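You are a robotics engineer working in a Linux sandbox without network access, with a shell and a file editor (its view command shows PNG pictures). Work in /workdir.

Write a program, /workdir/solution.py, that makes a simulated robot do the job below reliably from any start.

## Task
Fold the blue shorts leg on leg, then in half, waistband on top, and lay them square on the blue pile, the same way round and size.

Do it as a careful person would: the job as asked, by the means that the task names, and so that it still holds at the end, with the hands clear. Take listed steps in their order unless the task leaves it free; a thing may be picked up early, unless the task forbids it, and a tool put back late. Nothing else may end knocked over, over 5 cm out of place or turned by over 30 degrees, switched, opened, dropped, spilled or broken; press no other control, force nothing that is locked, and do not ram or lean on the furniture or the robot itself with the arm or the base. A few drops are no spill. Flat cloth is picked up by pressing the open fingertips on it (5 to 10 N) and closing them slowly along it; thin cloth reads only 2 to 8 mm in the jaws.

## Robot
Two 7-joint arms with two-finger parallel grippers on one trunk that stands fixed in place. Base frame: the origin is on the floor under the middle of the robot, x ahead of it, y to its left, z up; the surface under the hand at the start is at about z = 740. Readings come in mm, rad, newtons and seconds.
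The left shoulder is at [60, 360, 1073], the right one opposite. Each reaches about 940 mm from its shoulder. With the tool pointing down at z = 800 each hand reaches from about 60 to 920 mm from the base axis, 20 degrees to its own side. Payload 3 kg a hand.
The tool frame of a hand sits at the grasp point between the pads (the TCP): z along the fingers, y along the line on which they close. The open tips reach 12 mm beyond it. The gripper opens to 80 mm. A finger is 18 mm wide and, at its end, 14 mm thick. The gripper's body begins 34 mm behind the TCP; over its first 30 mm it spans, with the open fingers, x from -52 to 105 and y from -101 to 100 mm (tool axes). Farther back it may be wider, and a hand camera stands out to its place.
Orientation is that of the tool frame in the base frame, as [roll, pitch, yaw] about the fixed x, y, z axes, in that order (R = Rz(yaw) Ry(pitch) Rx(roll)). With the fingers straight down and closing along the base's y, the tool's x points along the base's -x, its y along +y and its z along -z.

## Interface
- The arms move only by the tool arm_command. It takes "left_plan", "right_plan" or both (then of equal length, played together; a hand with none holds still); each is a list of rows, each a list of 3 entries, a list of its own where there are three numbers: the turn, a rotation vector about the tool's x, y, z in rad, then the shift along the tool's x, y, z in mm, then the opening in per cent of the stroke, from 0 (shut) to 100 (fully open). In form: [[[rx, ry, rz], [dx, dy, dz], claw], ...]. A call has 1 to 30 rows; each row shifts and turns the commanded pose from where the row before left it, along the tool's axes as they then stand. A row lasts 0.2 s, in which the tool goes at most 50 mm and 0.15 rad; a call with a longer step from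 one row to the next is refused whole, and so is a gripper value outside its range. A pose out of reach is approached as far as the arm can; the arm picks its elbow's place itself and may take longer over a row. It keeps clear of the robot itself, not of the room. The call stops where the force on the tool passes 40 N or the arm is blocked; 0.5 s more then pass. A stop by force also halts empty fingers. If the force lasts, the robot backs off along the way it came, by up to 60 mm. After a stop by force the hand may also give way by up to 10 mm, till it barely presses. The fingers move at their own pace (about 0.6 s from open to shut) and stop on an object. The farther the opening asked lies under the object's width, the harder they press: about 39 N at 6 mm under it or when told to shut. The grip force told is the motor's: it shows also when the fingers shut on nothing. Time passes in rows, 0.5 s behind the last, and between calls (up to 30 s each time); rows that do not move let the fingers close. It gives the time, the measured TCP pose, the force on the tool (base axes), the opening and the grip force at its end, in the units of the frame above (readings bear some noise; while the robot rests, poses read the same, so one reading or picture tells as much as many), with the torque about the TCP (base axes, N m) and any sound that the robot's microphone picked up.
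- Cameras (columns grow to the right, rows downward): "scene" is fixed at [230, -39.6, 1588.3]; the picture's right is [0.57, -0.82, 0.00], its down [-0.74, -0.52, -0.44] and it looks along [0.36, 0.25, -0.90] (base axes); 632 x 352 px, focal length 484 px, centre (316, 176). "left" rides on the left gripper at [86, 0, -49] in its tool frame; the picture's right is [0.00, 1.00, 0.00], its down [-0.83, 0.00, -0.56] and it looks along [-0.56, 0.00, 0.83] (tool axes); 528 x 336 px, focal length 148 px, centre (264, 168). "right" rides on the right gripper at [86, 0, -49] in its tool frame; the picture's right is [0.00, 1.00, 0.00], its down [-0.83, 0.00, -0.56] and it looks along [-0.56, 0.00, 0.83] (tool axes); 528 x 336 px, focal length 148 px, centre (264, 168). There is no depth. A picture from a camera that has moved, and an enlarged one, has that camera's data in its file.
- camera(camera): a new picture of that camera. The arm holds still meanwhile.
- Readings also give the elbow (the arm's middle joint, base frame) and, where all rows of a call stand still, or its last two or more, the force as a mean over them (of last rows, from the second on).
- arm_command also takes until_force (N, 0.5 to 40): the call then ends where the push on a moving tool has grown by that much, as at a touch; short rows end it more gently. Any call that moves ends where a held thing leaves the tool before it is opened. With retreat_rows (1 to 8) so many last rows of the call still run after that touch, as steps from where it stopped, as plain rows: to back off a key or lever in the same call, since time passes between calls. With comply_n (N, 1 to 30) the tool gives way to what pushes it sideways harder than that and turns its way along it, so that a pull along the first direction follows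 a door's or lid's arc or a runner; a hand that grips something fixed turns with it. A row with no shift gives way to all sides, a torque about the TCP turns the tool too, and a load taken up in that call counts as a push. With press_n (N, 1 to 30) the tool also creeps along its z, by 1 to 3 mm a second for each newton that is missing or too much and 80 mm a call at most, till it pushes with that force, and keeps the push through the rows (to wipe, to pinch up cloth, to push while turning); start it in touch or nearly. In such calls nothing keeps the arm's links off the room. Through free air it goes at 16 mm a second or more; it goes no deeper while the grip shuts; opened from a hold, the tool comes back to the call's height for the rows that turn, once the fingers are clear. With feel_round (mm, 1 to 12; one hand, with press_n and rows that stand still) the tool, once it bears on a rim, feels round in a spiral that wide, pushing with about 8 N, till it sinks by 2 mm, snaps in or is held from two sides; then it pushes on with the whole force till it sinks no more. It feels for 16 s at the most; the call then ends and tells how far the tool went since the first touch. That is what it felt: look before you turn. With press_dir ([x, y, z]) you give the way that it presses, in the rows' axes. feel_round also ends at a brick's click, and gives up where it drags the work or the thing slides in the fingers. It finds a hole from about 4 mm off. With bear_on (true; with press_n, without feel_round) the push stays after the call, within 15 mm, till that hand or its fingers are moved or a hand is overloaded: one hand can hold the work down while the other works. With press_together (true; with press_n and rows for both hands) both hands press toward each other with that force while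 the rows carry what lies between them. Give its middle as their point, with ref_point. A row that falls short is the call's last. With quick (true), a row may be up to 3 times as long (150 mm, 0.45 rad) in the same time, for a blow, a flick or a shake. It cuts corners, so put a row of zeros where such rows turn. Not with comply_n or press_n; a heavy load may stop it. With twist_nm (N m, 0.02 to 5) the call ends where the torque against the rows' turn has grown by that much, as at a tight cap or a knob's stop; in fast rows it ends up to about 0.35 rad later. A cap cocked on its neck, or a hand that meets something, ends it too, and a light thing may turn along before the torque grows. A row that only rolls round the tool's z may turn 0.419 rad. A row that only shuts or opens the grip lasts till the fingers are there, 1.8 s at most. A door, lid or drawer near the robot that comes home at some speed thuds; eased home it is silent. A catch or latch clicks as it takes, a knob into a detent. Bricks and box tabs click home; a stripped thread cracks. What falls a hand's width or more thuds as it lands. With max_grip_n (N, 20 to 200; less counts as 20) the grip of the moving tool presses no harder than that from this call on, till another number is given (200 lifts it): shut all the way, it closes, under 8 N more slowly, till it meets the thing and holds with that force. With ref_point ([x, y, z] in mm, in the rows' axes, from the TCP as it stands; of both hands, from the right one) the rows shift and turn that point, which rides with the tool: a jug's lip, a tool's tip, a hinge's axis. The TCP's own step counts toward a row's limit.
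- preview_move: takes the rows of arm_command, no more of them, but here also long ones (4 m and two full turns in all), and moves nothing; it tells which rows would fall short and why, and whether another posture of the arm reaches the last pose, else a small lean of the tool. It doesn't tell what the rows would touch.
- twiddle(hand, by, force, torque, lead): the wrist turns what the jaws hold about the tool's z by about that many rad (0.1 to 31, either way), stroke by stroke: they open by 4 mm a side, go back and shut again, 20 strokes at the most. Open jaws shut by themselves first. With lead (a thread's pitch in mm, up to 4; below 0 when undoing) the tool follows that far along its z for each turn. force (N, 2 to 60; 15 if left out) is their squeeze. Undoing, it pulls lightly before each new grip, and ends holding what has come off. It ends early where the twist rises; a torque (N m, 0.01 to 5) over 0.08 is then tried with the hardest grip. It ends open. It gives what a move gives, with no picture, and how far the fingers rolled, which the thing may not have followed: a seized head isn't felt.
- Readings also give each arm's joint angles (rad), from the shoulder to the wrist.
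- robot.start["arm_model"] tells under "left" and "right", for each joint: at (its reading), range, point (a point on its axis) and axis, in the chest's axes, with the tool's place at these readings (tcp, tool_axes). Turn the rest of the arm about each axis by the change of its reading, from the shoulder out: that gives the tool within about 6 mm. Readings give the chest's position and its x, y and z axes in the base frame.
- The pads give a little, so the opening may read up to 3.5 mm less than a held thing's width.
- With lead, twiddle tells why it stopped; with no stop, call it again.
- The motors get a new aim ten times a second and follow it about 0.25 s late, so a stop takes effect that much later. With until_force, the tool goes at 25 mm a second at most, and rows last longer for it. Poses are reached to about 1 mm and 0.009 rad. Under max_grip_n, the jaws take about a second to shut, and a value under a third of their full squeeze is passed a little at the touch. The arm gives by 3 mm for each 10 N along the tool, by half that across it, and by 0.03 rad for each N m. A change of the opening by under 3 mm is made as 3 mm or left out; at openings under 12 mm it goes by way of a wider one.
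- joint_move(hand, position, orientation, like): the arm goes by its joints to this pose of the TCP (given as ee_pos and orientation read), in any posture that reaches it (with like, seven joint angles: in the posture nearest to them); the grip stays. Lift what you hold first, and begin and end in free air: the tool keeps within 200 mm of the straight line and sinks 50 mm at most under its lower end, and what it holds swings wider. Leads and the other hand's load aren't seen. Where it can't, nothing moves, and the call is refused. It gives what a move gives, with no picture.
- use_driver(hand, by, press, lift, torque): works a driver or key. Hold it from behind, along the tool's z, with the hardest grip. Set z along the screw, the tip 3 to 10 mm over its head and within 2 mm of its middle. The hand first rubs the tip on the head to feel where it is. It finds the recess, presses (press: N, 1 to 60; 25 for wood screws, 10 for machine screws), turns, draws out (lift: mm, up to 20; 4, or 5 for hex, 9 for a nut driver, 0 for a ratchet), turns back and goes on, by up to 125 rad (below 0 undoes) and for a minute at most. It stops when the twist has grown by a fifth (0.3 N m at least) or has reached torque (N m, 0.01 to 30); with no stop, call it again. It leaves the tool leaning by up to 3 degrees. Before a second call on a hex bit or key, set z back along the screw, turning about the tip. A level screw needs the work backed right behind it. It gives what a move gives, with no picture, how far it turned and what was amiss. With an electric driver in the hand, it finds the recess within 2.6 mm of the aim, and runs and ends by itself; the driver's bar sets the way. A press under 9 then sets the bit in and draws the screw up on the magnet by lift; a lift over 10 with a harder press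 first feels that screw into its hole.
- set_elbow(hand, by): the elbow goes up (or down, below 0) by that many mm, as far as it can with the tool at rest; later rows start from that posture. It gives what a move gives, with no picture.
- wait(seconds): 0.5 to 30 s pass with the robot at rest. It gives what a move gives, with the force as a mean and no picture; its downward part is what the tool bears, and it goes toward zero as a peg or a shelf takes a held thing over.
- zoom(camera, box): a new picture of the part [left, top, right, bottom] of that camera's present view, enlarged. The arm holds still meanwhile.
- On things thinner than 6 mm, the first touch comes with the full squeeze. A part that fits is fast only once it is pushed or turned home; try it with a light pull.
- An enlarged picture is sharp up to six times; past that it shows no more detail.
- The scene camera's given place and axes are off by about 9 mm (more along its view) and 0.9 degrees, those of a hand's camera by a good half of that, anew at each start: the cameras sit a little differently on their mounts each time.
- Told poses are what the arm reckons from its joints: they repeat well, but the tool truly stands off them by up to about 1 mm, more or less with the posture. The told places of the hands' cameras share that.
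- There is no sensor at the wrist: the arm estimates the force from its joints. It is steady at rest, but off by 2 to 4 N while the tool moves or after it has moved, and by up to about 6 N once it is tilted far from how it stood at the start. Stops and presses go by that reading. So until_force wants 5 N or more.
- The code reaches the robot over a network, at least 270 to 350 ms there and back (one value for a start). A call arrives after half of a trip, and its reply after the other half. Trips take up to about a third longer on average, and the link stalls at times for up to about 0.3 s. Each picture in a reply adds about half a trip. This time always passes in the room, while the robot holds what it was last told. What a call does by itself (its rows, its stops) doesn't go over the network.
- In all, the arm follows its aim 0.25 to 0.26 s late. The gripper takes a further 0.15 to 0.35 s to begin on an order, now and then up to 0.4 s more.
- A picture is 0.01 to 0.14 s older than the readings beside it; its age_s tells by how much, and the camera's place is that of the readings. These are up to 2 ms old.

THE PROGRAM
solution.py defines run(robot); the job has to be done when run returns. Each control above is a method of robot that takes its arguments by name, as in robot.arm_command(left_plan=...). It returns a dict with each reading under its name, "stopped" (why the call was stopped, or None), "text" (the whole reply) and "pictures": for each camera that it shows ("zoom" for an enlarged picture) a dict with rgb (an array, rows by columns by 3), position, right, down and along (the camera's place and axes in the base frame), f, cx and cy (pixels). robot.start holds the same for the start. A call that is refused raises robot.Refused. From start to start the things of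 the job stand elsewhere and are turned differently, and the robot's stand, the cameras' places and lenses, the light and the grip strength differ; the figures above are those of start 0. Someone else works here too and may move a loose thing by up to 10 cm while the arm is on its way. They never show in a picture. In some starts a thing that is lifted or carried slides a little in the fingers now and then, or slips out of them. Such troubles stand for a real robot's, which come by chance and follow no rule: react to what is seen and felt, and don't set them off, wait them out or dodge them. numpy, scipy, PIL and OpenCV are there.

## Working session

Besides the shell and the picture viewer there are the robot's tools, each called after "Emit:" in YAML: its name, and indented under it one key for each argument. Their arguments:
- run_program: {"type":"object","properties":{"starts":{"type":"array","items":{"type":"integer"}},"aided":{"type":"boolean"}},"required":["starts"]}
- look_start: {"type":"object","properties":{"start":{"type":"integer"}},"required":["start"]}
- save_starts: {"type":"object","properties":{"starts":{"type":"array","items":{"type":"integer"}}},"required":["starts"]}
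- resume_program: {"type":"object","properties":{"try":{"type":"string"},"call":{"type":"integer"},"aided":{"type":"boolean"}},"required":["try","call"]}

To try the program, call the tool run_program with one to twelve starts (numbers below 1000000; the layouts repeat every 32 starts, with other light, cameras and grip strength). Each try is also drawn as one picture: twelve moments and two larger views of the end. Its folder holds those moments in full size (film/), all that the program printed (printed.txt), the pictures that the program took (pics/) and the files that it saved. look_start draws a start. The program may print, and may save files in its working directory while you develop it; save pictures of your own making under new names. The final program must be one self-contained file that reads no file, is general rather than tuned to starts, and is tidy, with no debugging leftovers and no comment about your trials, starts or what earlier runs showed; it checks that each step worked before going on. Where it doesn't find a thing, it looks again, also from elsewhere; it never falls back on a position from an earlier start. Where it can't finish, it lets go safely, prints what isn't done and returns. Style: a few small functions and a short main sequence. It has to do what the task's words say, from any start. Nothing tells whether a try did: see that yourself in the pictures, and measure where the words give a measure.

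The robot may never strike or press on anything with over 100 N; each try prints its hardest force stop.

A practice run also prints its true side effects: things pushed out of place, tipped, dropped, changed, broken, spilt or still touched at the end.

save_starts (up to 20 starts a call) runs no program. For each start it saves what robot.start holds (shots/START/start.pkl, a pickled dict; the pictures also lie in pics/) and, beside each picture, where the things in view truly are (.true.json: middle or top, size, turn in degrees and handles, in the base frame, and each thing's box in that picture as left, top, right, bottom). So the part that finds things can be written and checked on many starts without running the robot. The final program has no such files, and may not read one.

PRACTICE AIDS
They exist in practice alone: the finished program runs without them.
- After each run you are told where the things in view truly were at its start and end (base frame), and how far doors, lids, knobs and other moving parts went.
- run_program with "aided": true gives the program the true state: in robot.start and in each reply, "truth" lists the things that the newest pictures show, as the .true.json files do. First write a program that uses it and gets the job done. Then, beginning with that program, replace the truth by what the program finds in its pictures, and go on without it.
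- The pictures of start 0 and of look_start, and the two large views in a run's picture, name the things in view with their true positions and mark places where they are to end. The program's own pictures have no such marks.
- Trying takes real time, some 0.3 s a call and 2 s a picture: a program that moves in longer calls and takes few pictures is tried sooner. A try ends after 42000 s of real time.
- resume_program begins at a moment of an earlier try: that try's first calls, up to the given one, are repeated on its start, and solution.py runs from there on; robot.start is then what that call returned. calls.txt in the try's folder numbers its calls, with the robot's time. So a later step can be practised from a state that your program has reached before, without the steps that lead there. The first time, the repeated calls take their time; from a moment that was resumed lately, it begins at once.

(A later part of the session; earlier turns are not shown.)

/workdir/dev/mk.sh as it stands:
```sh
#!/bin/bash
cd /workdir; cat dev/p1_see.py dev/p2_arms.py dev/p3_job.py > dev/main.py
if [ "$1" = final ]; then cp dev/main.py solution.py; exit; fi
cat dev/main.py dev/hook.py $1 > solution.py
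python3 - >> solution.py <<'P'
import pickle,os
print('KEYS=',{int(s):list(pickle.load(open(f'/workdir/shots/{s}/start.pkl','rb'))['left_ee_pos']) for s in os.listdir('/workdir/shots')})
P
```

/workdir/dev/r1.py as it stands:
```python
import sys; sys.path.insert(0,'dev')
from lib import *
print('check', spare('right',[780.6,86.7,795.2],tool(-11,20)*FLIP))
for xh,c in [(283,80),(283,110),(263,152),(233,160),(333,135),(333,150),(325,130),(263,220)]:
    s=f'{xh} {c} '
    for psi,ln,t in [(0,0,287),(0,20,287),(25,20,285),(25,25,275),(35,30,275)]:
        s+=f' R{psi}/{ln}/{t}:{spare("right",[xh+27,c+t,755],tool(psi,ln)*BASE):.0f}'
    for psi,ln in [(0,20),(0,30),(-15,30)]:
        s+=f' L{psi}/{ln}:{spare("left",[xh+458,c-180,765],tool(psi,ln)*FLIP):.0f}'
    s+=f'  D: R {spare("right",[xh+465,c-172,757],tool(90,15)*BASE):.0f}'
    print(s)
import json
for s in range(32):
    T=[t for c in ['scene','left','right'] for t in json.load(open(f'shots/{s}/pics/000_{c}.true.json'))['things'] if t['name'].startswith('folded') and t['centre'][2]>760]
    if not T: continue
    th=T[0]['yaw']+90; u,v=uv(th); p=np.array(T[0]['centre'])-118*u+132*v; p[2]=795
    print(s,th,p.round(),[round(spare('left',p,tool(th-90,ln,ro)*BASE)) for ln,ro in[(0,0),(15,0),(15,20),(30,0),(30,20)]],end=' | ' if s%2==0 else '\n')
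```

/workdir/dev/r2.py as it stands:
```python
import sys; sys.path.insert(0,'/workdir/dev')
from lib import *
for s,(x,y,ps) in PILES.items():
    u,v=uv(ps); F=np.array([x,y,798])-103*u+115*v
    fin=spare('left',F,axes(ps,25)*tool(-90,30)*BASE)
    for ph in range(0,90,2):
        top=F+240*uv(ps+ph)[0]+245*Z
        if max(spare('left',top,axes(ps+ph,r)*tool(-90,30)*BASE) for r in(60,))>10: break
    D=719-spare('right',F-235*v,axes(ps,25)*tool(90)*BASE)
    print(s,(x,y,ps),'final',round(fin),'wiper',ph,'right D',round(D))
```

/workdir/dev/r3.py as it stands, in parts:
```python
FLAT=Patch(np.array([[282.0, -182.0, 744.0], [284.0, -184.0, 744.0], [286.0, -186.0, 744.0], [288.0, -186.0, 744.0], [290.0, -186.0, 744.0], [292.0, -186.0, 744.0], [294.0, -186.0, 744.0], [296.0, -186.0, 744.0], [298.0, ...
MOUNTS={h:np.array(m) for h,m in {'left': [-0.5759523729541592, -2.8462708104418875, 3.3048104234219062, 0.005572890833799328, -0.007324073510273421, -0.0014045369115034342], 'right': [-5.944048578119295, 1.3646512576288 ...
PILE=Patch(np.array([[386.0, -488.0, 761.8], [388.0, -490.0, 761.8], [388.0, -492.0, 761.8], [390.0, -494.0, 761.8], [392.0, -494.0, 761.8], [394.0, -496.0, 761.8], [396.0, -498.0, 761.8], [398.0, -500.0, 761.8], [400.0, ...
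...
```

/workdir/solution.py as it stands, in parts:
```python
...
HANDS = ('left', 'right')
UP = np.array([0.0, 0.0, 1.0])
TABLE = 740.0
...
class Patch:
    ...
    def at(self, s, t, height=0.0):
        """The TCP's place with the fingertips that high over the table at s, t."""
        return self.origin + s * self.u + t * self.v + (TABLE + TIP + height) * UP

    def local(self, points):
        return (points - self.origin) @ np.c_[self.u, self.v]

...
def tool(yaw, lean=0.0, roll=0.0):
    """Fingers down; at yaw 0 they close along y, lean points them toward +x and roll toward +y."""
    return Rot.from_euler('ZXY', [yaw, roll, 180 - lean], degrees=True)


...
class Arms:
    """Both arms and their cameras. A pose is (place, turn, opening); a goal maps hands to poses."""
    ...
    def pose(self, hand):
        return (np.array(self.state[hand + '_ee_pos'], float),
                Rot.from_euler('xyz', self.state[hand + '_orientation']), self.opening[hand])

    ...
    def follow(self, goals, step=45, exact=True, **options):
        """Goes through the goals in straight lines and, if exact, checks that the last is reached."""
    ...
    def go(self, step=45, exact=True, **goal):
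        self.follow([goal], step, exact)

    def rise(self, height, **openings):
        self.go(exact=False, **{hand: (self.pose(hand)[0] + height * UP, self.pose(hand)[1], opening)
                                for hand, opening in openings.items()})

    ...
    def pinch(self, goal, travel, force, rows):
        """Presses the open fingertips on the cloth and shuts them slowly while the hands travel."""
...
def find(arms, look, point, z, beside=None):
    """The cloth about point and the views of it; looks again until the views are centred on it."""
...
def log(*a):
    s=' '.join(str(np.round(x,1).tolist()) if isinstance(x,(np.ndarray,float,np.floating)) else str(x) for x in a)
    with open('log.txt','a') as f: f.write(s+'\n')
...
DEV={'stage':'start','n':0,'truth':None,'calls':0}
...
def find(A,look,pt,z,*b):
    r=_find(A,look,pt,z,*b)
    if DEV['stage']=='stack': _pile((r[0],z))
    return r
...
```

```bash
cd /workdir; cat dev/mkres.py; cat dev/r3.py | head -40; tail -28 runs/019_start3/calls.txt | cut -c1-130; grep -n -A8 TUG runs/019_start3/log.txt | cut -c1-160 | head -14
```

```text
"""mkres.py TRY -> prints code with FLAT, MOUNTS, PILE of that try"""
import sys,glob,pickle,os
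exec(open('dev/p1_see.py').read())
d='runs/'+sys.argv[1]; sq=[pickle.load(open(f,'rb')) for f in sorted(glob.glob(f'{d}/v[0-9][0-9]_square-?.pkl'))]; M=sq[0]['mounts']
F=patches([View(p['hand'],p) for p in sq[-2:]],M)[0]
print('FLAT=Patch(np.array(%s))'%F.outline.tolist()); print('MOUNTS={h:np.array(m) for h,m in %s.items()}'%{h:m.tolist() for h,m in M.items()})
if os.path.exists(d+'/piles.pkl'):
    o,z=pickle.load(open(d+'/piles.pkl','rb'))[0]; print('PILE=Patch(np.array(%s)); RIM=%f'%(np.round(o,1).tolist(),z))
FLAT=Patch(np.array([[282.0, -182.0, 744.0], [284.0, -184.0, 744.0], [286.0, -186.0, 744.0], [288.0, -186.0, 744.0], [290.0, -186.0, 744.0], [292.0, -186.0, 744.0], [294.0, -186.0, 744.0], [296.0, -186.0, 744.0], [298.0, -186.0, 744.0], [300.0, -186.0, 744.0], [302.0, -186.0, 744.0], [304.0, -186.0, 744.0], [306.0, -186.0, 744.0], [308.0, -186.0, 744.0], [310.0, -186.0, 744.0], [312.0, -186.0, 744.0], [314.0, -186.0, 744.0], [316.0, -186.0, 744.0], [318.0, -186.0, 744.0], [320.0, -186.0, 744.0], [322.0, -186.0, 744.0], [324.0, -186.0, 744.0], [326.0, -186.0, 744.0], [328.0, -186.0, 744.0], [330.0, -186.0, 744.0], [332.0, -186.0, 744.0], [334.0, -186.0, 744.0], [336.0, -186.0, 744.0], [338.0, -186.0, 744.0], [340.0, -186.0, 744.0], [342.0, -186.0, 744.0], [344.0, -186.0, 744.0], [346.0, -186.0, 744.0], [348.0, -186.0, 744.0], [350.0, -186.0, 744.0], [352.0, -186.0, 744.0], [354.0, -186.0, 744.0], [356.0, -186.0, 744.0], [358.0, -186.0, 744.0], [360.0, -186.0, 744.0], [362.0, -186.0, 744.0], [364.0, -186.0, 744.0], [366.0, -186.0, 744.0], [368.0, -186.0, 744.0], [370.0, -186.0, 744.0], [372.0, -186.0, 744.0], [374.0, -186.0, 744.0], [376.0, -186.0, 744.0], [378.0, -186.0, 744.0], [380.0, -186.0, 744.0], [382.0, -186.0, 744.0], [384.0, -186.0, 744.0], [386.0, -186.0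, 744.0], [388.0, -186.0, 744.0], [390.0, -186.0, 744.0], [392.0, -186.0, 744.0], [394.0, -186.0, 744.0], [396.0, -186.0, 744.0], [398.0, -186.0, 744.0], [400.0, -186.0, 744.0], [402.0, -186.0, 744.0], [404.0, -186.0, 744.0], [406.0, -186.0, 744.0], [408.0, -186.0, 744.0], [410.0, -186.0, 744.0], [412.0, -186.0, 744.0], [414.0, -186.0, 744.0], [416.0, -186.0, 744.0], [418.0, -186.0, 744.0], [420.0, -186.0, 744.0], [422.0, -186.0, 744.0], [424.0, -186.0, 744.0], [426.0, -186.0, 744.0], [428.0, -186.0, 744.0], [430.0, -186.0, 744.0], [432.0, -186.0, 744.0], [434.0, -184.0, 744.0], [436.0, -184.0, 744.0], [438.0, -184.0, 744.0], [440.0, -184.0, 744.0], [442.0, -184.0, 744.0], [444.0, -184.0, 744.0], [446.0, -184.0, 744.0], [448.0, -184.0, 744.0], [450.0, -182.0, 744.0], [452.0, -182.0, 744.0], [454.0, -182.0, 744.0], [456.0, -180.0, 744.0], [458.0, -180.0, 744.0], [460.0, -178.0, 744.0], [462.0, -176.0, 744.0], [464.0, -174.0, 744.0], [466.0, -174.0, 744.0], [468.0, -172.0, 744.0], [470.0, -170.0, 744.0], [472.0, -170.0, 744.0], [474.0, -170.0, 744.0], [476.0, -168.0, 744.0], [478.0, -168.0, 744.0], [480.0, -168.0, 744.0], [482.0, -168.0, 744.0], [484.0, -168.0, 744.0], [486.0, -168.0, 744.0], [488.0, -168.0, 744.0], [490.0, -168.0, 744.0], [492.0, -168.0, 744.0], [494.0, -168.0, 744.0], [496.0, -168.0, 744.0], [498.0, -168.0, 744.0], [500.0, -168.0, 744.0], [502.0, -168.0, 744.0], [504.0, -168.0, 744.0], [506.0, -166.0, 744.0], [508.0, -166.0, 744.0], [510.0, -166.0, 744.0], [512.0, -166.0, 744.0], [514.0, -166.0, 744.0], [516.0, -166.0, 744.0], [518.0, -166.0, 744.0], [520.0, -166.0, 744.0], [522.0, -166.0, 744.0], [524.0, -164.0, 744.0], [526.0, -164.0, 744.0], [528.0, -164.0, 744.0], [530.0, -164.0, 744.0], [532.0, -164.0, 744.0], [534.0, -162.0, 744.0], [536.0, -162.0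, 744.0], [538.0, -162.0, 744.0], [540.0, -162.0, 744.0], [542.0, -162.0, 744.0], [544.0, -162.0, 744.0], [546.0, -160.0, 744.0], [548.0, -160.0, 744.0], [550.0, -160.0, 744.0], [552.0, -160.0, 744.0], [554.0, -158.0, 744.0], [556.0, -158.0, 744.0], [558.0, -158.0, 744.0], [560.0, -158.0, 744.0], [562.0, -156.0, 744.0], [564.0, -156.0, 744.0], [566.0, -156.0, 744.0], [568.0, -154.0, 744.0], [570.0, -154.0, 744.0], [572.0, -154.0, 744.0], [574.0, -154.0, 744.0], [576.0, -152.0, 744.0], [578.0, -152.0, 744.0], [580.0, -152.0, 744.0], [582.0, -150.0, 744.0], [584.0, -150.0, 744.0], [586.0, -150.0, 744.0], [588.0, -150.0, 744.0], [590.0, -148.0, 744.0], [592.0, -148.0, 744.0], [594.0, -148.0, 744.0], [596.0, -146.0, 744.0], [598.0, -146.0, 744.0], [600.0, -146.0, 744.0], [602.0, -144.0, 744.0], [604.0, -144.0, 744.0], [606.0, -144.0, 744.0], [608.0, -142.0, 744.0], [610.0, -142.0, 744.0], [612.0, -142.0, 744.0], [614.0, -140.0, 744.0], [616.0, -140.0, 744.0], [618.0, -138.0, 744.0], [620.0, -138.0, 744.0], [622.0, -138.0, 744.0], [624.0, -136.0, 744.0], [626.0, -136.0, 744.0], [628.0, -134.0, 744.0], [630.0, -134.0, 744.0], [632.0, -134.0, 744.0], [634.0, -132.0, 744.0], [636.0, -132.0, 744.0], [638.0, -130.0, 744.0], [640.0, -130.0, 744.0], [642.0, -128.0, 744.0], [644.0, -128.0, 744.0], [646.0, -128.0, 744.0], [648.0, -126.0, 744.0], [650.0, -126.0, 744.0], [652.0, -124.0, 744.0], [654.0, -124.0, 744.0], [656.0, -124.0, 744.0], [658.0, -122.0, 744.0], [660.0, -122.0, 744.0], [662.0, -120.0, 744.0], [664.0, -120.0, 744.0], [666.0, -118.0, 744.0], [668.0, -118.0, 744.0], [670.0, -116.0, 744.0], [672.0, -116.0, 744.0], [674.0, -114.0, 744.0], [676.0, -114.0, 744.0], [678.0, -112.0, 744.0], [680.0, -112.0, 744.0], [682.0, -110.0, 744.0], [684.0, -110.0, 744.0], [686.0, -108.0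, 744.0], [688.0, -106.0, 744.0], [690.0, -106.0, 744.0], [692.0, -104.0, 744.0], [694.0, -104.0, 744.0], [696.0, -102.0, 744.0], [698.0, -102.0, 744.0], [700.0, -100.0, 744.0], [702.0, -100.0, 744.0], [704.0, -98.0, 744.0], [706.0, -96.0, 744.0], [708.0, -96.0, 744.0], [710.0, -94.0, 744.0], [712.0, -94.0, 744.0], [714.0, -92.0, 744.0], [716.0, -90.0, 744.0], [718.0, -90.0, 744.0], [720.0, -88.0, 744.0], [722.0, -88.0, 744.0], [724.0, -88.0, 744.0], [726.0, -86.0, 744.0], [728.0, -86.0, 744.0], [730.0, -86.0, 744.0], [732.0, -86.0, 744.0], [734.0, -86.0, 744.0], [736.0, -86.0, 744.0], [738.0, -88.0, 744.0], [740.0, -88.0, 744.0], [742.0, -88.0, 744.0], [744.0, -88.0, 744.0], [746.0, -88.0, 744.0], [748.0, -88.0, 744.0], [750.0, -88.0, 744.0], [752.0, -88.0, 744.0], [754.0, -88.0, 744.0], [756.0, -88.0, 744.0], [758.0, -86.0, 744.0], [760.0, -86.0, 744.0], [762.0, -84.0, 744.0], [764.0, -82.0, 744.0], [764.0, -80.0, 744.0], [764.0, -78.0, 744.0], [764.0, -76.0, 744.0], [764.0, -74.0, 744.0], [764.0, -72.0, 744.0], [764.0, -70.0, 744.0], [762.0, -68.0, 744.0], [762.0, -66.0, 744.0], [762.0, -64.0, 744.0], [762.0, -62.0, 744.0], [762.0, -60.0, 744.0], [762.0, -58.0, 744.0], [760.0, -56.0, 744.0], [760.0, -54.0, 744.0], [760.0, -52.0, 744.0], [760.0, -50.0, 744.0], [760.0, -48.0, 744.0], [760.0, -46.0, 744.0], [760.0, -44.0, 744.0], [760.0, -42.0, 744.0], [760.0, -40.0, 744.0], [760.0, -38.0, 744.0], [760.0, -36.0, 744.0], [760.0, -34.0, 744.0], [760.0, -32.0, 744.0], [760.0, -30.0, 744.0], [760.0, -28.0, 744.0], [760.0, -26.0, 744.0], [760.0, -24.0, 744.0], [760.0, -22.0, 744.0], [760.0, -20.0, 744.0], [760.0, -18.0, 744.0], [760.0, -16.0, 744.0], [760.0, -14.0, 744.0], [760.0, -12.0, 744.0], [760.0, -10.0, 744.0], [760.0, -8.0, 744.0], [760.0, -6.0, 744.0], [760.0, -4.0,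 744.0], [760.0, -2.0, 744.0], [760.0, 0.0, 744.0], [760.0, 2.0, 744.0], [760.0, 4.0, 744.0], [760.0, 6.0, 744.0], [760.0, 8.0, 744.0], [760.0, 10.0, 744.0], [760.0, 12.0, 744.0], [760.0, 14.0, 744.0], [760.0, 16.0, 744.0], [760.0, 18.0, 744.0], [760.0, 20.0, 744.0], [760.0, 22.0, 744.0], [760.0, 24.0, 744.0], [760.0, 26.0, 744.0], [760.0, 28.0, 744.0], [760.0, 30.0, 744.0], [760.0, 32.0, 744.0], [760.0, 34.0, 744.0], [760.0, 36.0, 744.0], [760.0, 38.0, 744.0], [760.0, 40.0, 744.0], [760.0, 42.0, 744.0], [760.0, 44.0, 744.0], [760.0, 46.0, 744.0], [760.0, 48.0, 744.0], [760.0, 50.0, 744.0], [760.0, 52.0, 744.0], [760.0, 54.0, 744.0], [760.0, 56.0, 744.0], [760.0, 58.0, 744.0], [760.0, 60.0, 744.0], [760.0, 62.0, 744.0], [760.0, 64.0, 744.0], [760.0, 66.0, 744.0], [760.0, 68.0, 744.0], [760.0, 70.0, 744.0], [760.0, 72.0, 744.0], [760.0, 74.0, 744.0], [760.0, 76.0, 744.0], [760.0, 78.0, 744.0], [760.0, 80.0, 744.0], [760.0, 82.0, 744.0], [760.0, 84.0, 744.0], [760.0, 86.0, 744.0], [760.0, 88.0, 744.0], [760.0, 90.0, 744.0], [760.0, 92.0, 744.0], [760.0, 94.0, 744.0], [760.0, 96.0, 744.0], [760.0, 98.0, 744.0], [760.0, 100.0, 744.0], [760.0, 102.0, 744.0], [760.0, 104.0, 744.0], [760.0, 106.0, 744.0], [760.0, 108.0, 744.0], [760.0, 110.0, 744.0], [760.0, 112.0, 744.0], [760.0, 114.0, 744.0], [760.0, 116.0, 744.0], [760.0, 118.0, 744.0], [760.0, 120.0, 744.0], [760.0, 122.0, 744.0], [760.0, 124.0, 744.0], [760.0, 126.0, 744.0], [760.0, 128.0, 744.0], [760.0, 130.0, 744.0], [760.0, 132.0, 744.0], [760.0, 134.0, 744.0], [760.0, 136.0, 744.0], [760.0, 138.0, 744.0], [760.0, 140.0, 744.0], [760.0, 142.0, 744.0], [760.0, 144.0, 744.0], [760.0, 146.0, 744.0], [760.0, 148.0, 744.0], [760.0, 150.0, 744.0], [760.0, 152.0, 744.0], [760.0, 154.0, 744.0], [760.0, 156.0, 744.0], [760.0,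 158.0, 744.0], [760.0, 160.0, 744.0], [760.0, 162.0, 744.0], [760.0, 164.0, 744.0], [760.0, 166.0, 744.0], [760.0, 168.0, 744.0], [760.0, 170.0, 744.0], [760.0, 172.0, 744.0], [760.0, 174.0, 744.0], [760.0, 176.0, 744.0], [760.0, 178.0, 744.0], [760.0, 180.0, 744.0], [760.0, 182.0, 744.0], [760.0, 184.0, 744.0], [760.0, 186.0, 744.0], [760.0, 188.0, 744.0], [760.0, 190.0, 744.0], [760.0, 192.0, 744.0], [760.0, 194.0, 744.0], [760.0, 196.0, 744.0], [760.0, 198.0, 744.0], [760.0, 200.0, 744.0], [760.0, 202.0, 744.0], [760.0, 204.0, 744.0], [760.0, 206.0, 744.0], [760.0, 208.0, 744.0], [760.0, 210.0, 744.0], [760.0, 212.0, 744.0], [760.0, 214.0, 744.0], [760.0, 216.0, 744.0], [760.0, 218.0, 744.0], [760.0, 220.0, 744.0], [760.0, 222.0, 744.0], [760.0, 224.0, 744.0], [760.0, 226.0, 744.0], [758.0, 228.0, 744.0], [758.0, 230.0, 744.0], [758.0, 232.0, 744.0], [760.0, 234.0, 744.0], [760.0, 236.0, 744.0], [760.0, 238.0, 744.0], [760.0, 240.0, 744.0], [760.0, 242.0, 744.0], [760.0, 244.0, 744.0], [760.0, 246.0, 744.0], [760.0, 248.0, 744.0], [758.0, 250.0, 744.0], [758.0, 252.0, 744.0], [758.0, 254.0, 744.0], [758.0, 256.0, 744.0], [760.0, 258.0, 744.0], [760.0, 260.0, 744.0], [760.0, 262.0, 744.0], [760.0, 264.0, 744.0], [760.0, 266.0, 744.0], [760.0, 268.0, 744.0], [760.0, 270.0, 744.0], [762.0, 272.0, 744.0], [762.0, 274.0, 744.0], [762.0, 276.0, 744.0], [762.0, 278.0, 744.0], [762.0, 280.0, 744.0], [762.0, 282.0, 744.0], [764.0, 284.0, 744.0], [764.0, 286.0, 744.0], [764.0, 288.0, 744.0], [764.0, 290.0, 744.0], [764.0, 292.0, 744.0], [764.0, 294.0, 744.0], [764.0, 296.0, 744.0], [762.0, 298.0, 744.0], [762.0, 300.0, 744.0], [760.0, 300.0, 744.0], [758.0, 302.0, 744.0], [756.0, 302.0, 744.0], [754.0, 302.0, 744.0], [752.0, 302.0, 744.0], [750.0, 302.0, 744.0], [748.0, 302.0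, 744.0], [746.0, 302.0, 744.0], [744.0, 304.0, 744.0], [742.0, 304.0, 744.0], [740.0, 304.0, 744.0], [738.0, 304.0, 744.0], [736.0, 304.0, 744.0], [734.0, 304.0, 744.0], [732.0, 304.0, 744.0], [730.0, 304.0, 744.0], [728.0, 304.0, 744.0], [726.0, 304.0, 744.0], [724.0, 304.0, 744.0], [722.0, 304.0, 744.0], [720.0, 304.0, 744.0], [718.0, 306.0, 744.0], [716.0, 306.0, 744.0], [714.0, 308.0, 744.0], [712.0, 308.0, 744.0], [710.0, 310.0, 744.0], [708.0, 312.0, 744.0], [706.0, 312.0, 744.0], [704.0, 314.0, 744.0], [702.0, 314.0, 744.0], [700.0, 316.0, 744.0], [698.0, 316.0, 744.0], [696.0, 318.0, 744.0], [694.0, 318.0, 744.0], [692.0, 320.0, 744.0], [690.0, 320.0, 744.0], [688.0, 322.0, 744.0], [686.0, 322.0, 744.0], [684.0, 324.0, 744.0], [682.0, 324.0, 744.0], [680.0, 326.0, 744.0], [678.0, 326.0, 744.0], [676.0, 328.0, 744.0], [674.0, 328.0, 744.0], [672.0, 330.0, 744.0], [670.0, 330.0, 744.0], [668.0, 332.0, 744.0], [666.0, 332.0, 744.0], [664.0, 332.0, 744.0], [662.0, 334.0, 744.0], [660.0, 334.0, 744.0], [658.0, 336.0, 744.0], [656.0, 336.0, 744.0], [654.0, 336.0, 744.0], [652.0, 338.0, 744.0], [650.0, 338.0, 744.0], [648.0, 340.0, 744.0], [646.0, 340.0, 744.0], [644.0, 342.0, 744.0], [642.0, 342.0, 744.0], [640.0, 342.0, 744.0], [638.0, 344.0, 744.0], [636.0, 344.0, 744.0], [634.0, 346.0, 744.0], [632.0, 346.0, 744.0], [630.0, 346.0, 744.0], [628.0, 348.0, 744.0], [626.0, 348.0, 744.0], [624.0, 348.0, 744.0], [622.0, 350.0, 744.0], [620.0, 350.0, 744.0], [618.0, 350.0, 744.0], [616.0, 352.0, 744.0], [614.0, 352.0, 744.0], [612.0, 352.0, 744.0], [610.0, 352.0, 744.0], [608.0, 354.0, 744.0], [606.0, 354.0, 744.0], [604.0, 354.0, 744.0], [602.0, 356.0, 744.0], [600.0, 356.0, 744.0], [598.0, 356.0, 744.0], [596.0, 358.0, 744.0], [594.0, 358.0, 744.0], [592.0, 358.0, 744.0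], [590.0, 360.0, 744.0], [588.0, 360.0, 744.0], [586.0, 360.0, 744.0], [584.0, 360.0, 744.0], [582.0, 362.0, 744.0], [580.0, 362.0, 744.0], [578.0, 362.0, 744.0], [576.0, 362.0, 744.0], [574.0, 364.0, 744.0], [572.0, 364.0, 744.0], [570.0, 364.0, 744.0], [568.0, 364.0, 744.0], [566.0, 364.0, 744.0], [564.0, 366.0, 744.0], [562.0, 366.0, 744.0], [560.0, 366.0, 744.0], [558.0, 366.0, 744.0], [556.0, 366.0, 744.0], [554.0, 366.0, 744.0], [552.0, 366.0, 744.0], [550.0, 368.0, 744.0], [548.0, 368.0, 744.0], [546.0, 368.0, 744.0], [544.0, 368.0, 744.0], [542.0, 368.0, 744.0], [540.0, 368.0, 744.0], [538.0, 368.0, 744.0], [536.0, 370.0, 744.0], [534.0, 370.0, 744.0], [532.0, 370.0, 744.0], [530.0, 370.0, 744.0], [528.0, 370.0, 744.0], [526.0, 372.0, 744.0], [524.0, 372.0, 744.0], [522.0, 372.0, 744.0], [520.0, 372.0, 744.0], [518.0, 374.0, 744.0], [516.0, 374.0, 744.0], [514.0, 374.0, 744.0], [512.0, 374.0, 744.0], [510.0, 374.0, 744.0], [508.0, 374.0, 744.0], [506.0, 376.0, 744.0], [504.0, 376.0, 744.0], [502.0, 376.0, 744.0], [500.0, 376.0, 744.0], [498.0, 376.0, 744.0], [496.0, 376.0, 744.0], [494.0, 376.0, 744.0], [492.0, 378.0, 744.0], [490.0, 378.0, 744.0], [488.0, 378.0, 744.0], [486.0, 378.0, 744.0], [484.0, 378.0, 744.0], [482.0, 378.0, 744.0], [480.0, 378.0, 744.0], [478.0, 378.0, 744.0], [476.0, 378.0, 744.0], [474.0, 378.0, 744.0], [472.0, 378.0, 744.0], [470.0, 378.0, 744.0], [468.0, 378.0, 744.0], [466.0, 380.0, 744.0], [464.0, 382.0, 744.0], [462.0, 384.0, 744.0], [460.0, 386.0, 744.0], [458.0, 388.0, 744.0], [456.0, 390.0, 744.0], [454.0, 392.0, 744.0], [452.0, 394.0, 744.0], [450.0, 394.0, 744.0], [448.0, 394.0, 744.0], [446.0, 396.0, 744.0], [444.0, 396.0, 744.0], [442.0, 396.0, 744.0], [440.0, 396.0, 744.0], [438.0, 398.0, 744.0], [436.0, 398.0, 744.0], [434.0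, 398.0, 744.0], [432.0, 398.0, 744.0], [430.0, 398.0, 744.0], [428.0, 398.0, 744.0], [426.0, 398.0, 744.0], [424.0, 400.0, 744.0], [422.0, 400.0, 744.0], [420.0, 400.0, 744.0], [418.0, 400.0, 744.0], [416.0, 400.0, 744.0], [414.0, 400.0, 744.0], [412.0, 400.0, 744.0], [410.0, 400.0, 744.0], [408.0, 402.0, 744.0], [406.0, 402.0, 744.0], [404.0, 402.0, 744.0], [402.0, 402.0, 744.0], [400.0, 402.0, 744.0], [398.0, 402.0, 744.0], [396.0, 402.0, 744.0], [394.0, 402.0, 744.0], [392.0, 402.0, 744.0], [390.0, 402.0, 744.0], [388.0, 402.0, 744.0], [386.0, 402.0, 744.0], [384.0, 404.0, 744.0], [382.0, 404.0, 744.0], [380.0, 404.0, 744.0], [378.0, 404.0, 744.0], [376.0, 404.0, 744.0], [374.0, 404.0, 744.0], [372.0, 404.0, 744.0], [370.0, 404.0, 744.0], [368.0, 404.0, 744.0], [366.0, 404.0, 744.0], [364.0, 404.0, 744.0], [362.0, 406.0, 744.0], [360.0, 406.0, 744.0], [358.0, 406.0, 744.0], [356.0, 406.0, 744.0], [354.0, 406.0, 744.0], [352.0, 406.0, 744.0], [350.0, 406.0, 744.0], [348.0, 406.0, 744.0], [346.0, 406.0, 744.0], [344.0, 406.0, 744.0], [342.0, 406.0, 744.0], [340.0, 406.0, 744.0], [338.0, 406.0, 744.0], [336.0, 406.0, 744.0], [334.0, 406.0, 744.0], [332.0, 406.0, 744.0], [330.0, 406.0, 744.0], [328.0, 406.0, 744.0], [326.0, 406.0, 744.0], [324.0, 408.0, 744.0], [322.0, 408.0, 744.0], [320.0, 408.0, 744.0], [318.0, 408.0, 744.0], [316.0, 408.0, 744.0], [314.0, 408.0, 744.0], [312.0, 408.0, 744.0], [310.0, 408.0, 744.0], [308.0, 408.0, 744.0], [306.0, 408.0, 744.0], [304.0, 408.0, 744.0], [302.0, 408.0, 744.0], [300.0, 408.0, 744.0], [298.0, 408.0, 744.0], [296.0, 408.0, 744.0], [294.0, 408.0, 744.0], [292.0, 408.0, 744.0], [290.0, 408.0, 744.0], [288.0, 408.0, 744.0], [286.0, 408.0, 744.0], [284.0, 406.0, 744.0], [284.0, 404.0, 744.0], [284.0, 402.0, 744.0], [284.0, 400.0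, 744.0], [282.0, 398.0, 744.0], [282.0, 396.0, 744.0], [282.0, 394.0, 744.0], [282.0, 392.0, 744.0], [282.0, 390.0, 744.0], [284.0, 388.0, 744.0], [284.0, 386.0, 744.0], [284.0, 384.0, 744.0], [284.0, 382.0, 744.0], [284.0, 380.0, 744.0], [284.0, 378.0, 744.0], [284.0, 376.0, 744.0], [284.0, 374.0, 744.0], [284.0, 372.0, 744.0], [284.0, 370.0, 744.0], [284.0, 368.0, 744.0], [284.0, 366.0, 744.0], [284.0, 364.0, 744.0], [284.0, 362.0, 744.0], [284.0, 360.0, 744.0], [284.0, 358.0, 744.0], [286.0, 356.0, 744.0], [286.0, 354.0, 744.0], [286.0, 352.0, 744.0], [286.0, 350.0, 744.0], [286.0, 348.0, 744.0], [286.0, 346.0, 744.0], [286.0, 344.0, 744.0], [286.0, 342.0, 744.0], [286.0, 340.0, 744.0], [286.0, 338.0, 744.0], [286.0, 336.0, 744.0], [286.0, 334.0, 744.0], [286.0, 332.0, 744.0], [286.0, 330.0, 744.0], [286.0, 328.0, 744.0], [286.0, 326.0, 744.0], [286.0, 324.0, 744.0], [286.0, 322.0, 744.0], [286.0, 320.0, 744.0], [286.0, 318.0, 744.0], [286.0, 316.0, 744.0], [286.0, 314.0, 744.0], [286.0, 312.0, 744.0], [286.0, 310.0, 744.0], [286.0, 308.0, 744.0], [286.0, 306.0, 744.0], [286.0, 304.0, 744.0], [286.0, 302.0, 744.0], [286.0, 300.0, 744.0], [286.0, 298.0, 744.0], [286.0, 296.0, 744.0], [286.0, 294.0, 744.0], [286.0, 292.0, 744.0], [286.0, 290.0, 744.0], [286.0, 288.0, 744.0], [286.0, 286.0, 744.0], [288.0, 284.0, 744.0], [288.0, 282.0, 744.0], [288.0, 280.0, 744.0], [288.0, 278.0, 744.0], [288.0, 276.0, 744.0], [288.0, 274.0, 744.0], [288.0, 272.0, 744.0], [288.0, 270.0, 744.0], [288.0, 268.0, 744.0], [288.0, 266.0, 744.0], [288.0, 264.0, 744.0], [288.0, 262.0, 744.0], [288.0, 260.0, 744.0], [288.0, 258.0, 744.0], [288.0, 256.0, 744.0], [288.0, 254.0, 744.0], [288.0, 252.0, 744.0], [288.0, 250.0, 744.0], [288.0, 248.0, 744.0], [288.0, 246.0, 744.0], [288.0, 244.0, 744.0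], [288.0, 242.0, 744.0], [288.0, 240.0, 744.0], [288.0, 238.0, 744.0], [288.0, 236.0, 744.0], [288.0, 234.0, 744.0], [288.0, 232.0, 744.0], [288.0, 230.0, 744.0], [288.0, 228.0, 744.0], [288.0, 226.0, 744.0], [288.0, 224.0, 744.0], [288.0, 222.0, 744.0], [288.0, 220.0, 744.0], [290.0, 218.0, 744.0], [290.0, 216.0, 744.0], [290.0, 214.0, 744.0], [290.0, 212.0, 744.0], [290.0, 210.0, 744.0], [290.0, 208.0, 744.0], [290.0, 206.0, 744.0], [290.0, 204.0, 744.0], [290.0, 202.0, 744.0], [290.0, 200.0, 744.0], [290.0, 198.0, 744.0], [290.0, 196.0, 744.0], [290.0, 194.0, 744.0], [290.0, 192.0, 744.0], [290.0, 190.0, 744.0], [290.0, 188.0, 744.0], [290.0, 186.0, 744.0], [290.0, 184.0, 744.0], [290.0, 182.0, 744.0], [290.0, 180.0, 744.0], [292.0, 178.0, 744.0], [292.0, 176.0, 744.0], [292.0, 174.0, 744.0], [292.0, 172.0, 744.0], [292.0, 170.0, 744.0], [292.0, 168.0, 744.0], [292.0, 166.0, 744.0], [292.0, 164.0, 744.0], [292.0, 162.0, 744.0], [292.0, 160.0, 744.0], [292.0, 158.0, 744.0], [292.0, 156.0, 744.0], [292.0, 154.0, 744.0], [292.0, 152.0, 744.0], [292.0, 150.0, 744.0], [292.0, 148.0, 744.0], [292.0, 146.0, 744.0], [292.0, 144.0, 744.0], [292.0, 142.0, 744.0], [294.0, 140.0, 744.0], [294.0, 138.0, 744.0], [296.0, 136.0, 744.0], [298.0, 134.0, 744.0], [300.0, 134.0, 744.0], [302.0, 134.0, 744.0], [304.0, 134.0, 744.0], [306.0, 134.0, 744.0], [308.0, 132.0, 744.0], [310.0, 132.0, 744.0], [312.0, 132.0, 744.0], [314.0, 132.0, 744.0], [316.0, 132.0, 744.0], [318.0, 132.0, 744.0], [320.0, 132.0, 744.0], [322.0, 132.0, 744.0], [324.0, 132.0, 744.0], [326.0, 132.0, 744.0], [328.0, 132.0, 744.0], [330.0, 132.0, 744.0], [332.0, 132.0, 744.0], [334.0, 132.0, 744.0], [336.0, 132.0, 744.0], [338.0, 132.0, 744.0], [340.0, 132.0, 744.0], [342.0, 132.0, 744.0], [344.0, 132.0, 744.0], [346.0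, 130.0, 744.0], [348.0, 130.0, 744.0], [350.0, 130.0, 744.0], [352.0, 130.0, 744.0], [354.0, 130.0, 744.0], [356.0, 130.0, 744.0], [358.0, 130.0, 744.0], [360.0, 130.0, 744.0], [362.0, 130.0, 744.0], [364.0, 130.0, 744.0], [366.0, 130.0, 744.0], [368.0, 130.0, 744.0], [370.0, 130.0, 744.0], [372.0, 130.0, 744.0], [374.0, 130.0, 744.0], [376.0, 130.0, 744.0], [378.0, 130.0, 744.0], [380.0, 130.0, 744.0], [382.0, 130.0, 744.0], [384.0, 128.0, 744.0], [386.0, 128.0, 744.0], [388.0, 128.0, 744.0], [390.0, 128.0, 744.0], [392.0, 128.0, 744.0], [394.0, 128.0, 744.0], [396.0, 128.0, 744.0], [398.0, 128.0, 744.0], [400.0, 128.0, 744.0], [402.0, 128.0, 744.0], [404.0, 128.0, 744.0], [406.0, 128.0, 744.0], [408.0, 128.0, 744.0], [410.0, 128.0, 744.0], [412.0, 128.0, 744.0], [414.0, 128.0, 744.0], [416.0, 128.0, 744.0], [418.0, 128.0, 744.0], [420.0, 128.0, 744.0], [422.0, 128.0, 744.0], [424.0, 126.0, 744.0], [426.0, 126.0, 744.0], [428.0, 126.0, 744.0], [430.0, 126.0, 744.0], [432.0, 126.0, 744.0], [434.0, 126.0, 744.0], [436.0, 126.0, 744.0], [438.0, 126.0, 744.0], [440.0, 126.0, 744.0], [442.0, 126.0, 744.0], [444.0, 126.0, 744.0], [446.0, 126.0, 744.0], [448.0, 126.0, 744.0], [450.0, 126.0, 744.0], [452.0, 124.0, 744.0], [454.0, 124.0, 744.0], [456.0, 124.0, 744.0], [458.0, 124.0, 744.0], [460.0, 124.0, 744.0], [462.0, 124.0, 744.0], [464.0, 122.0, 744.0], [466.0, 122.0, 744.0], [468.0, 122.0, 744.0], [470.0, 120.0, 744.0], [472.0, 120.0, 744.0], [474.0, 118.0, 744.0], [476.0, 118.0, 744.0], [478.0, 116.0, 744.0], [480.0, 114.0, 744.0], [482.0, 112.0, 744.0], [482.0, 110.0, 744.0], [482.0, 108.0, 744.0], [482.0, 106.0, 744.0], [482.0, 104.0, 744.0], [482.0, 102.0, 744.0], [480.0, 100.0, 744.0], [478.0, 98.0, 744.0], [476.0, 96.0, 744.0], [474.0, 96.0, 744.0], [472.0, 94.0, 744.0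], [470.0, 94.0, 744.0], [468.0, 92.0, 744.0], [466.0, 92.0, 744.0], [464.0, 92.0, 744.0], [462.0, 90.0, 744.0], [460.0, 90.0, 744.0], [458.0, 90.0, 744.0], [456.0, 90.0, 744.0], [454.0, 90.0, 744.0], [452.0, 90.0, 744.0], [450.0, 90.0, 744.0], [448.0, 90.0, 744.0], [446.0, 90.0, 744.0], [444.0, 90.0, 744.0], [442.0, 90.0, 744.0], [440.0, 90.0, 744.0], [438.0, 90.0, 744.0], [436.0, 90.0, 744.0], [434.0, 90.0, 744.0], [432.0, 90.0, 744.0], [430.0, 90.0, 744.0], [428.0, 90.0, 744.0], [426.0, 90.0, 744.0], [424.0, 90.0, 744.0], [422.0, 90.0, 744.0], [420.0, 90.0, 744.0], [418.0, 90.0, 744.0], [416.0, 90.0, 744.0], [414.0, 90.0, 744.0], [412.0, 90.0, 744.0], [410.0, 90.0, 744.0], [408.0, 90.0, 744.0], [406.0, 88.0, 744.0], [404.0, 88.0, 744.0], [402.0, 88.0, 744.0], [400.0, 88.0, 744.0], [398.0, 88.0, 744.0], [396.0, 88.0, 744.0], [394.0, 88.0, 744.0], [392.0, 88.0, 744.0], [390.0, 88.0, 744.0], [388.0, 88.0, 744.0], [386.0, 88.0, 744.0], [384.0, 88.0, 744.0], [382.0, 88.0, 744.0], [380.0, 88.0, 744.0], [378.0, 88.0, 744.0], [376.0, 88.0, 744.0], [374.0, 88.0, 744.0], [372.0, 88.0, 744.0], [370.0, 88.0, 744.0], [368.0, 88.0, 744.0], [366.0, 88.0, 744.0], [364.0, 88.0, 744.0], [362.0, 88.0, 744.0], [360.0, 88.0, 744.0], [358.0, 88.0, 744.0], [356.0, 88.0, 744.0], [354.0, 88.0, 744.0], [352.0, 88.0, 744.0], [350.0, 88.0, 744.0], [348.0, 88.0, 744.0], [346.0, 88.0, 744.0], [344.0, 88.0, 744.0], [342.0, 88.0, 744.0], [340.0, 88.0, 744.0], [338.0, 88.0, 744.0], [336.0, 88.0, 744.0], [334.0, 88.0, 744.0], [332.0, 88.0, 744.0], [330.0, 88.0, 744.0], [328.0, 88.0, 744.0], [326.0, 88.0, 744.0], [324.0, 88.0, 744.0], [322.0, 88.0, 744.0], [320.0, 88.0, 744.0], [318.0, 88.0, 744.0], [316.0, 88.0, 744.0], [314.0, 88.0, 744.0], [312.0, 86.0, 744.0], [310.0, 86.0, 744.0], [308.0, 84.0, 744.0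], [306.0, 82.0, 744.0], [306.0, 80.0, 744.0], [306.0, 78.0, 744.0], [304.0, 76.0, 744.0], [304.0, 74.0, 744.0], [304.0, 72.0, 744.0], [304.0, 70.0, 744.0], [304.0, 68.0, 744.0], [304.0, 66.0, 744.0], [304.0, 64.0, 744.0], [304.0, 62.0, 744.0], [304.0, 60.0, 744.0], [304.0, 58.0, 744.0], [304.0, 56.0, 744.0], [304.0, 54.0, 744.0], [304.0, 52.0, 744.0], [304.0, 50.0, 744.0], [302.0, 48.0, 744.0], [302.0, 46.0, 744.0], [302.0, 44.0, 744.0], [302.0, 42.0, 744.0], [302.0, 40.0, 744.0], [302.0, 38.0, 744.0], [302.0, 36.0, 744.0], [302.0, 34.0, 744.0], [302.0, 32.0, 744.0], [302.0, 30.0, 744.0], [302.0, 28.0, 744.0], [302.0, 26.0, 744.0], [302.0, 24.0, 744.0], [302.0, 22.0, 744.0], [300.0, 20.0, 744.0], [300.0, 18.0, 744.0], [300.0, 16.0, 744.0], [300.0, 14.0, 744.0], [300.0, 12.0, 744.0], [300.0, 10.0, 744.0], [300.0, 8.0, 744.0], [300.0, 6.0, 744.0], [300.0, 4.0, 744.0], [298.0, 2.0, 744.0], [298.0, 0.0, 744.0], [298.0, -2.0, 744.0], [298.0, -4.0, 744.0], [298.0, -6.0, 744.0], [298.0, -8.0, 744.0], [298.0, -10.0, 744.0], [298.0, -12.0, 744.0], [298.0, -14.0, 744.0], [298.0, -16.0, 744.0], [298.0, -18.0, 744.0], [298.0, -20.0, 744.0], [298.0, -22.0, 744.0], [296.0, -24.0, 744.0], [296.0, -26.0, 744.0], [296.0, -28.0, 744.0], [296.0, -30.0, 744.0], [296.0, -32.0, 744.0], [296.0, -34.0, 744.0], [296.0, -36.0, 744.0], [296.0, -38.0, 744.0], [296.0, -40.0, 744.0], [296.0, -42.0, 744.0], [296.0, -44.0, 744.0], [296.0, -46.0, 744.0], [294.0, -48.0, 744.0], [294.0, -50.0, 744.0], [294.0, -52.0, 744.0], [294.0, -54.0, 744.0], [294.0, -56.0, 744.0], [294.0, -58.0, 744.0], [294.0, -60.0, 744.0], [294.0, -62.0, 744.0], [294.0, -64.0, 744.0], [294.0, -66.0, 744.0], [294.0, -68.0, 744.0], [294.0, -70.0, 744.0], [294.0, -72.0, 744.0], [292.0, -74.0, 744.0], [292.0, -76.0, 744.0], [292.0, -78.0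, 744.0], [292.0, -80.0, 744.0], [292.0, -82.0, 744.0], [292.0, -84.0, 744.0], [292.0, -86.0, 744.0], [292.0, -88.0, 744.0], [292.0, -90.0, 744.0], [292.0, -92.0, 744.0], [292.0, -94.0, 744.0], [292.0, -96.0, 744.0], [290.0, -98.0, 744.0], [290.0, -100.0, 744.0], [290.0, -102.0, 744.0], [290.0, -104.0, 744.0], [290.0, -106.0, 744.0], [290.0, -108.0, 744.0], [290.0, -110.0, 744.0], [290.0, -112.0, 744.0], [290.0, -114.0, 744.0], [290.0, -116.0, 744.0], [288.0, -118.0, 744.0], [288.0, -120.0, 744.0], [288.0, -122.0, 744.0], [288.0, -124.0, 744.0], [288.0, -126.0, 744.0], [288.0, -128.0, 744.0], [288.0, -130.0, 744.0], [288.0, -132.0, 744.0], [288.0, -134.0, 744.0], [288.0, -136.0, 744.0], [288.0, -138.0, 744.0], [286.0, -140.0, 744.0], [286.0, -142.0, 744.0], [286.0, -144.0, 744.0], [286.0, -146.0, 744.0], [286.0, -148.0, 744.0], [286.0, -150.0, 744.0], [286.0, -152.0, 744.0], [286.0, -154.0, 744.0], [286.0, -156.0, 744.0], [286.0, -158.0, 744.0], [284.0, -160.0, 744.0], [284.0, -162.0, 744.0], [284.0, -164.0, 744.0], [282.0, -166.0, 744.0], [282.0, -168.0, 744.0], [282.0, -170.0, 744.0], [282.0, -172.0, 744.0], [282.0, -174.0, 744.0], [282.0, -176.0, 744.0], [282.0, -178.0, 744.0], [282.0, -180.0, 744.0]]))
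< truncated lines 10-11 >
..., -404.0, 761.8], [408.0, -406.0, 761.8], [406.0, -408.0, 761.8], [406.0, -410.0, 761.8], [406.0, -412.0, 761.8], [406.0, -414.0, 761.8], [404.0, -416.0, 761.8], [404.0, -418.0, 761.8], [404.0, -420.0, 761.8], [404.0, -422.0, 761.8], [402.0, -424.0, 761.8], [402.0, -426.0, 761.8], [402.0, -428.0, 761.8], [400.0, -430.0, 761.8], [400.0, -432.0, 761.8], [400.0, -434.0, 761.8], [400.0, -436.0, 761.8], [398.0, -438.0, 761.8], [398.0, -440.0, 761.8], [398.0, -442.0, 761.8], [398.0, -444.0, 761.8], [396.0, -446.0, 761.8], [396.0, -448.0, 761.8], [396.0, -450.0, 761.8], [396.0, -452.0, 761.8], [394.0, -454.0, 761.8], [394.0, -456.0, 761.8], [394.0, -458.0, 761.8], [394.0, -460.0, 761.8], [392.0, -462.0, 761.8], [392.0, -464.0, 761.8], [392.0, -466.0, 761.8], [390.0, -468.0, 761.8], [390.0, -470.0, 761.8], [390.0, -472.0, 761.8], [388.0, -474.0, 761.8], [388.0, -476.0, 761.8], [388.0, -478.0, 761.8], [388.0, -480.0, 761.8], [388.0, -482.0, 761.8], [386.0, -484.0, 761.8], [386.0, -486.0, 761.8]])); RIM=761.780901
def _run(robot):
    A=Arms(robot); A.mounts=MOUNTS; A.opening=dict.fromkeys(HANDS,0.0); DEV['flat']=FLAT
    print(robot.start['left_joint angles'],robot.start['right_joint angles'],[j['range'] for j in robot.start['arm_model']['left']['joints']] if 'joints' in robot.start.get('arm_model',{}).get('left',{}) else '')
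    smooth(A,FLAT)
    p,t,_=eye(FLAT.middle+[0,100,0],400,-90,-6)
    try:
        r=robot.joint_move(hand='left',position=p.tolist(),orientation=t.as_euler('xyz').tolist(),like=[0.037,-0.218,0.072,2.344,0.019,1.018,0.098]); print(r['text'][:900])
    except robot.Refused as e: print('refused',e)
53 111.2 s arm_command
54 111.5 s camera
55 112.1 s camera
56 114.6 s arm_command
57 116.2 s arm_command
58 122.5 s arm_command
59 125.8 s arm_command
60 130.9 s arm_command
61 135.9 s arm_command
62 138.4 s arm_command
63 139.5 s arm_command
64 141.7 s arm_command
65 145.9 s arm_command
66 148.9 s arm_command
67 149.2 s camera
68 153.7 s arm_command
69 155.9 s arm_command
70 160.8 s arm_command
71 162.0 s arm_command
72 165.7 s arm_command
73 166.0 s camera
74 169.7 s arm_command
75 171.2 s arm_command
76 176.1 s arm_command
77 177.3 s arm_command
78 181.0 s arm_command
79 181.3 s camera
80 184.1 s arm_command
62:TUG 195.1 181.0
63-    66 stack  | [448, 199, 999] F[2, 0, 1] w0.0 | [762, -359, 869] F[1, -1, 0] w0.0 
64-    67 stack  | [448, 199, 999] F[1, 1, 2] w0.0 | [763, -360, 798] F[0, 0, 1] w0.0 
65-    68 stack {'press_n': 5} | [448, 199, 999] F[2, 1, 2] w0.0 | [820, -421, 786] F[-2, 0, 4] w0.0 
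66-    69 stack  | [448, 199, 999] F[1, 1, 1] w0.0 | [820, -420, 863] F[-1, -1, -1] w0.0 
67-    70 stack  | [448, 199, 999] F[0, 2, 2] w0.0 | [665, -341, 1052] F[0, -1, -1] w0.0 
68-PILE o[533, -364] yaw -28.75 size [293, 328] rim 772.2 ([21, -23], -27.0, [669.0, -465.0, 764.0])
69-OVER far,left [8, 29] near,right [34, -5] ([[162, -143, 774], [180, -125, 777], [223, 20, 774], [225, -1, 785], [209, 186, 761]], 791.0)
70:TUG 208.5 179.7
71-    72 stack  | [448, 199, 999] F[1, -1, 0] w0.0 | [773, -365, 868] F[0, -1, 0] w0.0 
72-    73 stack  | [448, 199, 999] F[0, 0, 0] w0.0 | [774, -364, 798] F[-1, -2, 1] w0.0 
73-    74 stack {'press_n': 5} | [448, 199, 999] F[0, -1, 0] w0.0 | [822, -419, 785] F[-11, 3, 16] w0.0 
74-    75 stack  | [448, 199, 999] F[1, 1, 0] w0.0 | [822, -419, 863] F[0, -2, 1] w0.0 
75-    76 stack  | [448, 199, 999] F[0, 0, 2] w0.0 | [665, -341, 1052] F[0, -2, 0] w0.0 
```

```bash
cd /workdir; rm dev/r1.py dev/r2.py dev/r3.py; python3 dev/mkres.py 019_start3 > dev/d3.py
cat > dev/r4.py <<'E'
def draw_waistband(arms, pile, rim, s, t):
    shift = min(t - (pile.width / 2 - 3) + 8, 64)
    place, turn, opening = pile.at(s - 10, pile.width / 2 - 16 - shift / 2, rim - TABLE + 14), tool(pile.yaw + 4, 0), shift / 0.8
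    arms.go(right=(place + 70 * UP, turn, opening))
    arms.pinch({'right': (place, turn, opening)}, {'right': -shift / 2 * pile.v}, 9, 10)
    place, turn = arms.pose('right')[0] + (pile.length - s) * pile.u, tool(pile.yaw - 2)
    arms.follow([{'right': (arms.pose('right')[0] + 14 * UP, turn, 0)}, {'right': (place + 14 * UP, turn, 0)}, {'right': (place + 5 * UP, turn, 0)}], 12)
    arms.follow([{'right': (place + 5 * UP - shift / 2 * part * pile.v, turn, opening * part)} for part in np.linspace(0.1, 1, 10)])
    arms.rise(80, right=opening)
def _run(robot):
    A=Arms(robot); A.mounts=MOUNTS; A.opening=dict.fromkeys(HANDS,0.0); DEV['flat']=FLAT; DEV['piles']=[(PILE,RIM)]; DEV['stage']='stack'
    pile,rim=PILE,RIM
    for last in (False,True):
        stack, _ = find(A, look_at_pile, pile.middle, rim + 8)
        if last: break
        after = pile.local(stack.outline)
        s, t = after[after[:, 1] > pile.width / 2 + 10].T
        log('TUG', s.max(), t[s > s.max() - 25].max())
        draw_waistband(A, pile, rim, s.max(), t[s > s.max() - 25].max())
E
cat dev/d3.py dev/r4.py > dev/_r.py; dev/mk.sh dev/_r.py; python3 -m py_compile solution.py && echo ok
```

```text
ok
```

Emit:
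resume_program:
  try: "019_start3"
  call: 66
  aided: true

```text
start 3: the program ran to its end; ended at 172 s after 10 calls; force stops 0; side effects: none; picture: runs/020_start3/film.png
truly, at the start (base frame, mm): blue shorts middle [578.0, 70.0, 743.0], its own corners (two of the hem, then the upper outer ends) [[340.0, 387.0, 746.0], [340.0, -247.0, 746.0], [820.0, -128.0, 747.0], [819.0, 265.0, 751.0]], the middle of its top edge [820.0, 70.0, 742.0], 100% lying open; folded blue shorts middle [664.0, -464.0, 764.0], turned -114.0 degrees; folded blue shorts middle [672.0, -449.0, 748.0], turned -116.0 degrees
truly, at the end (base frame, mm): blue shorts middle [657.0, -413.0, 781.0], its own corners (two of the hem, then the upper outer ends) [[633.0, -601.0, 774.0], [657.0, -591.0, 776.0], [784.0, -500.0, 774.0], [788.0, -525.0, 784.0]], the middle of its top edge [845.0, -349.0, 771.0], 32% lying open; folded blue shorts middle [664.0, -464.0, 764.0], turned -114.0 degrees; folded blue shorts middle [672.0, -449.0, 748.0], turned -116.0 degrees
```

```bash
cd /workdir; cut -c1-170 runs/020_start3/log.txt; python3 dev/rm.py 020 3
```

```text
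KEY 23
VARIANT {}
    1 stack  | [448, 200, 999] F[1, 1, 0] w0.0 | [664, -340, 1051] F[0, -2, -1] w0.0 
PILE o[522, -373] yaw -25.0 size [295, 328] rim 772.2 ([20, -23], -24.0, [664.0, -464.0, 764.0])
OVER far,left [-3, 30] near,right [33, -4] ([[164, -143, 774], [182, -124, 777], [217, 24, 774], [219, 3, 787], [192, 189, 763]], 792.0)
TUG 195.1 181.0
    3 stack  | [448, 199, 999] F[0, 0, 1] w0.0 | [760, -376, 861] F[0, 0, 0] w41.0 
    4 stack  | [448, 199, 999] F[0, 0, 0] w0.0 | [759, -376, 802] F[-1, 1, 0] w41.0 
    5 stack {'press_n': 9} | [448, 200, 999] F[1, 0, 1] w0.0 | [754, -392, 792] F[3, 3, 9] w8.8 
PINCH {'right': 8.8}
    6 stack  | [448, 199, 999] F[0, 2, 1] w0.0 | [816, -424, 792] F[-1, -1, 1] w8.8 
    7 stack  | [448, 199, 999] F[0, 2, 1] w0.0 | [811, -440, 797] F[1, 0, 0] w41.1 
    8 stack  | [448, 199, 999] F[0, 0, 0] w0.0 | [811, -441, 876] F[0, -1, -1] w41.0 
    9 stack  | [448, 199, 999] F[1, 0, 0] w0.0 | [664, -340, 1051] F[0, -1, -2] w0.0 
PILE o[536, -391] yaw -22.25 size [287, 323] rim 772.2 ([3, -19], -24.0, [664.0, -464.0, 764.0])
OVER far,left [8, 27] near,right [12, -4] ([[164, -143, 774], [182, -124, 776], [260, 12, 774], [274, -9, 784], [252, 174, 771]], 811.0)
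END 305.8 171.7
```

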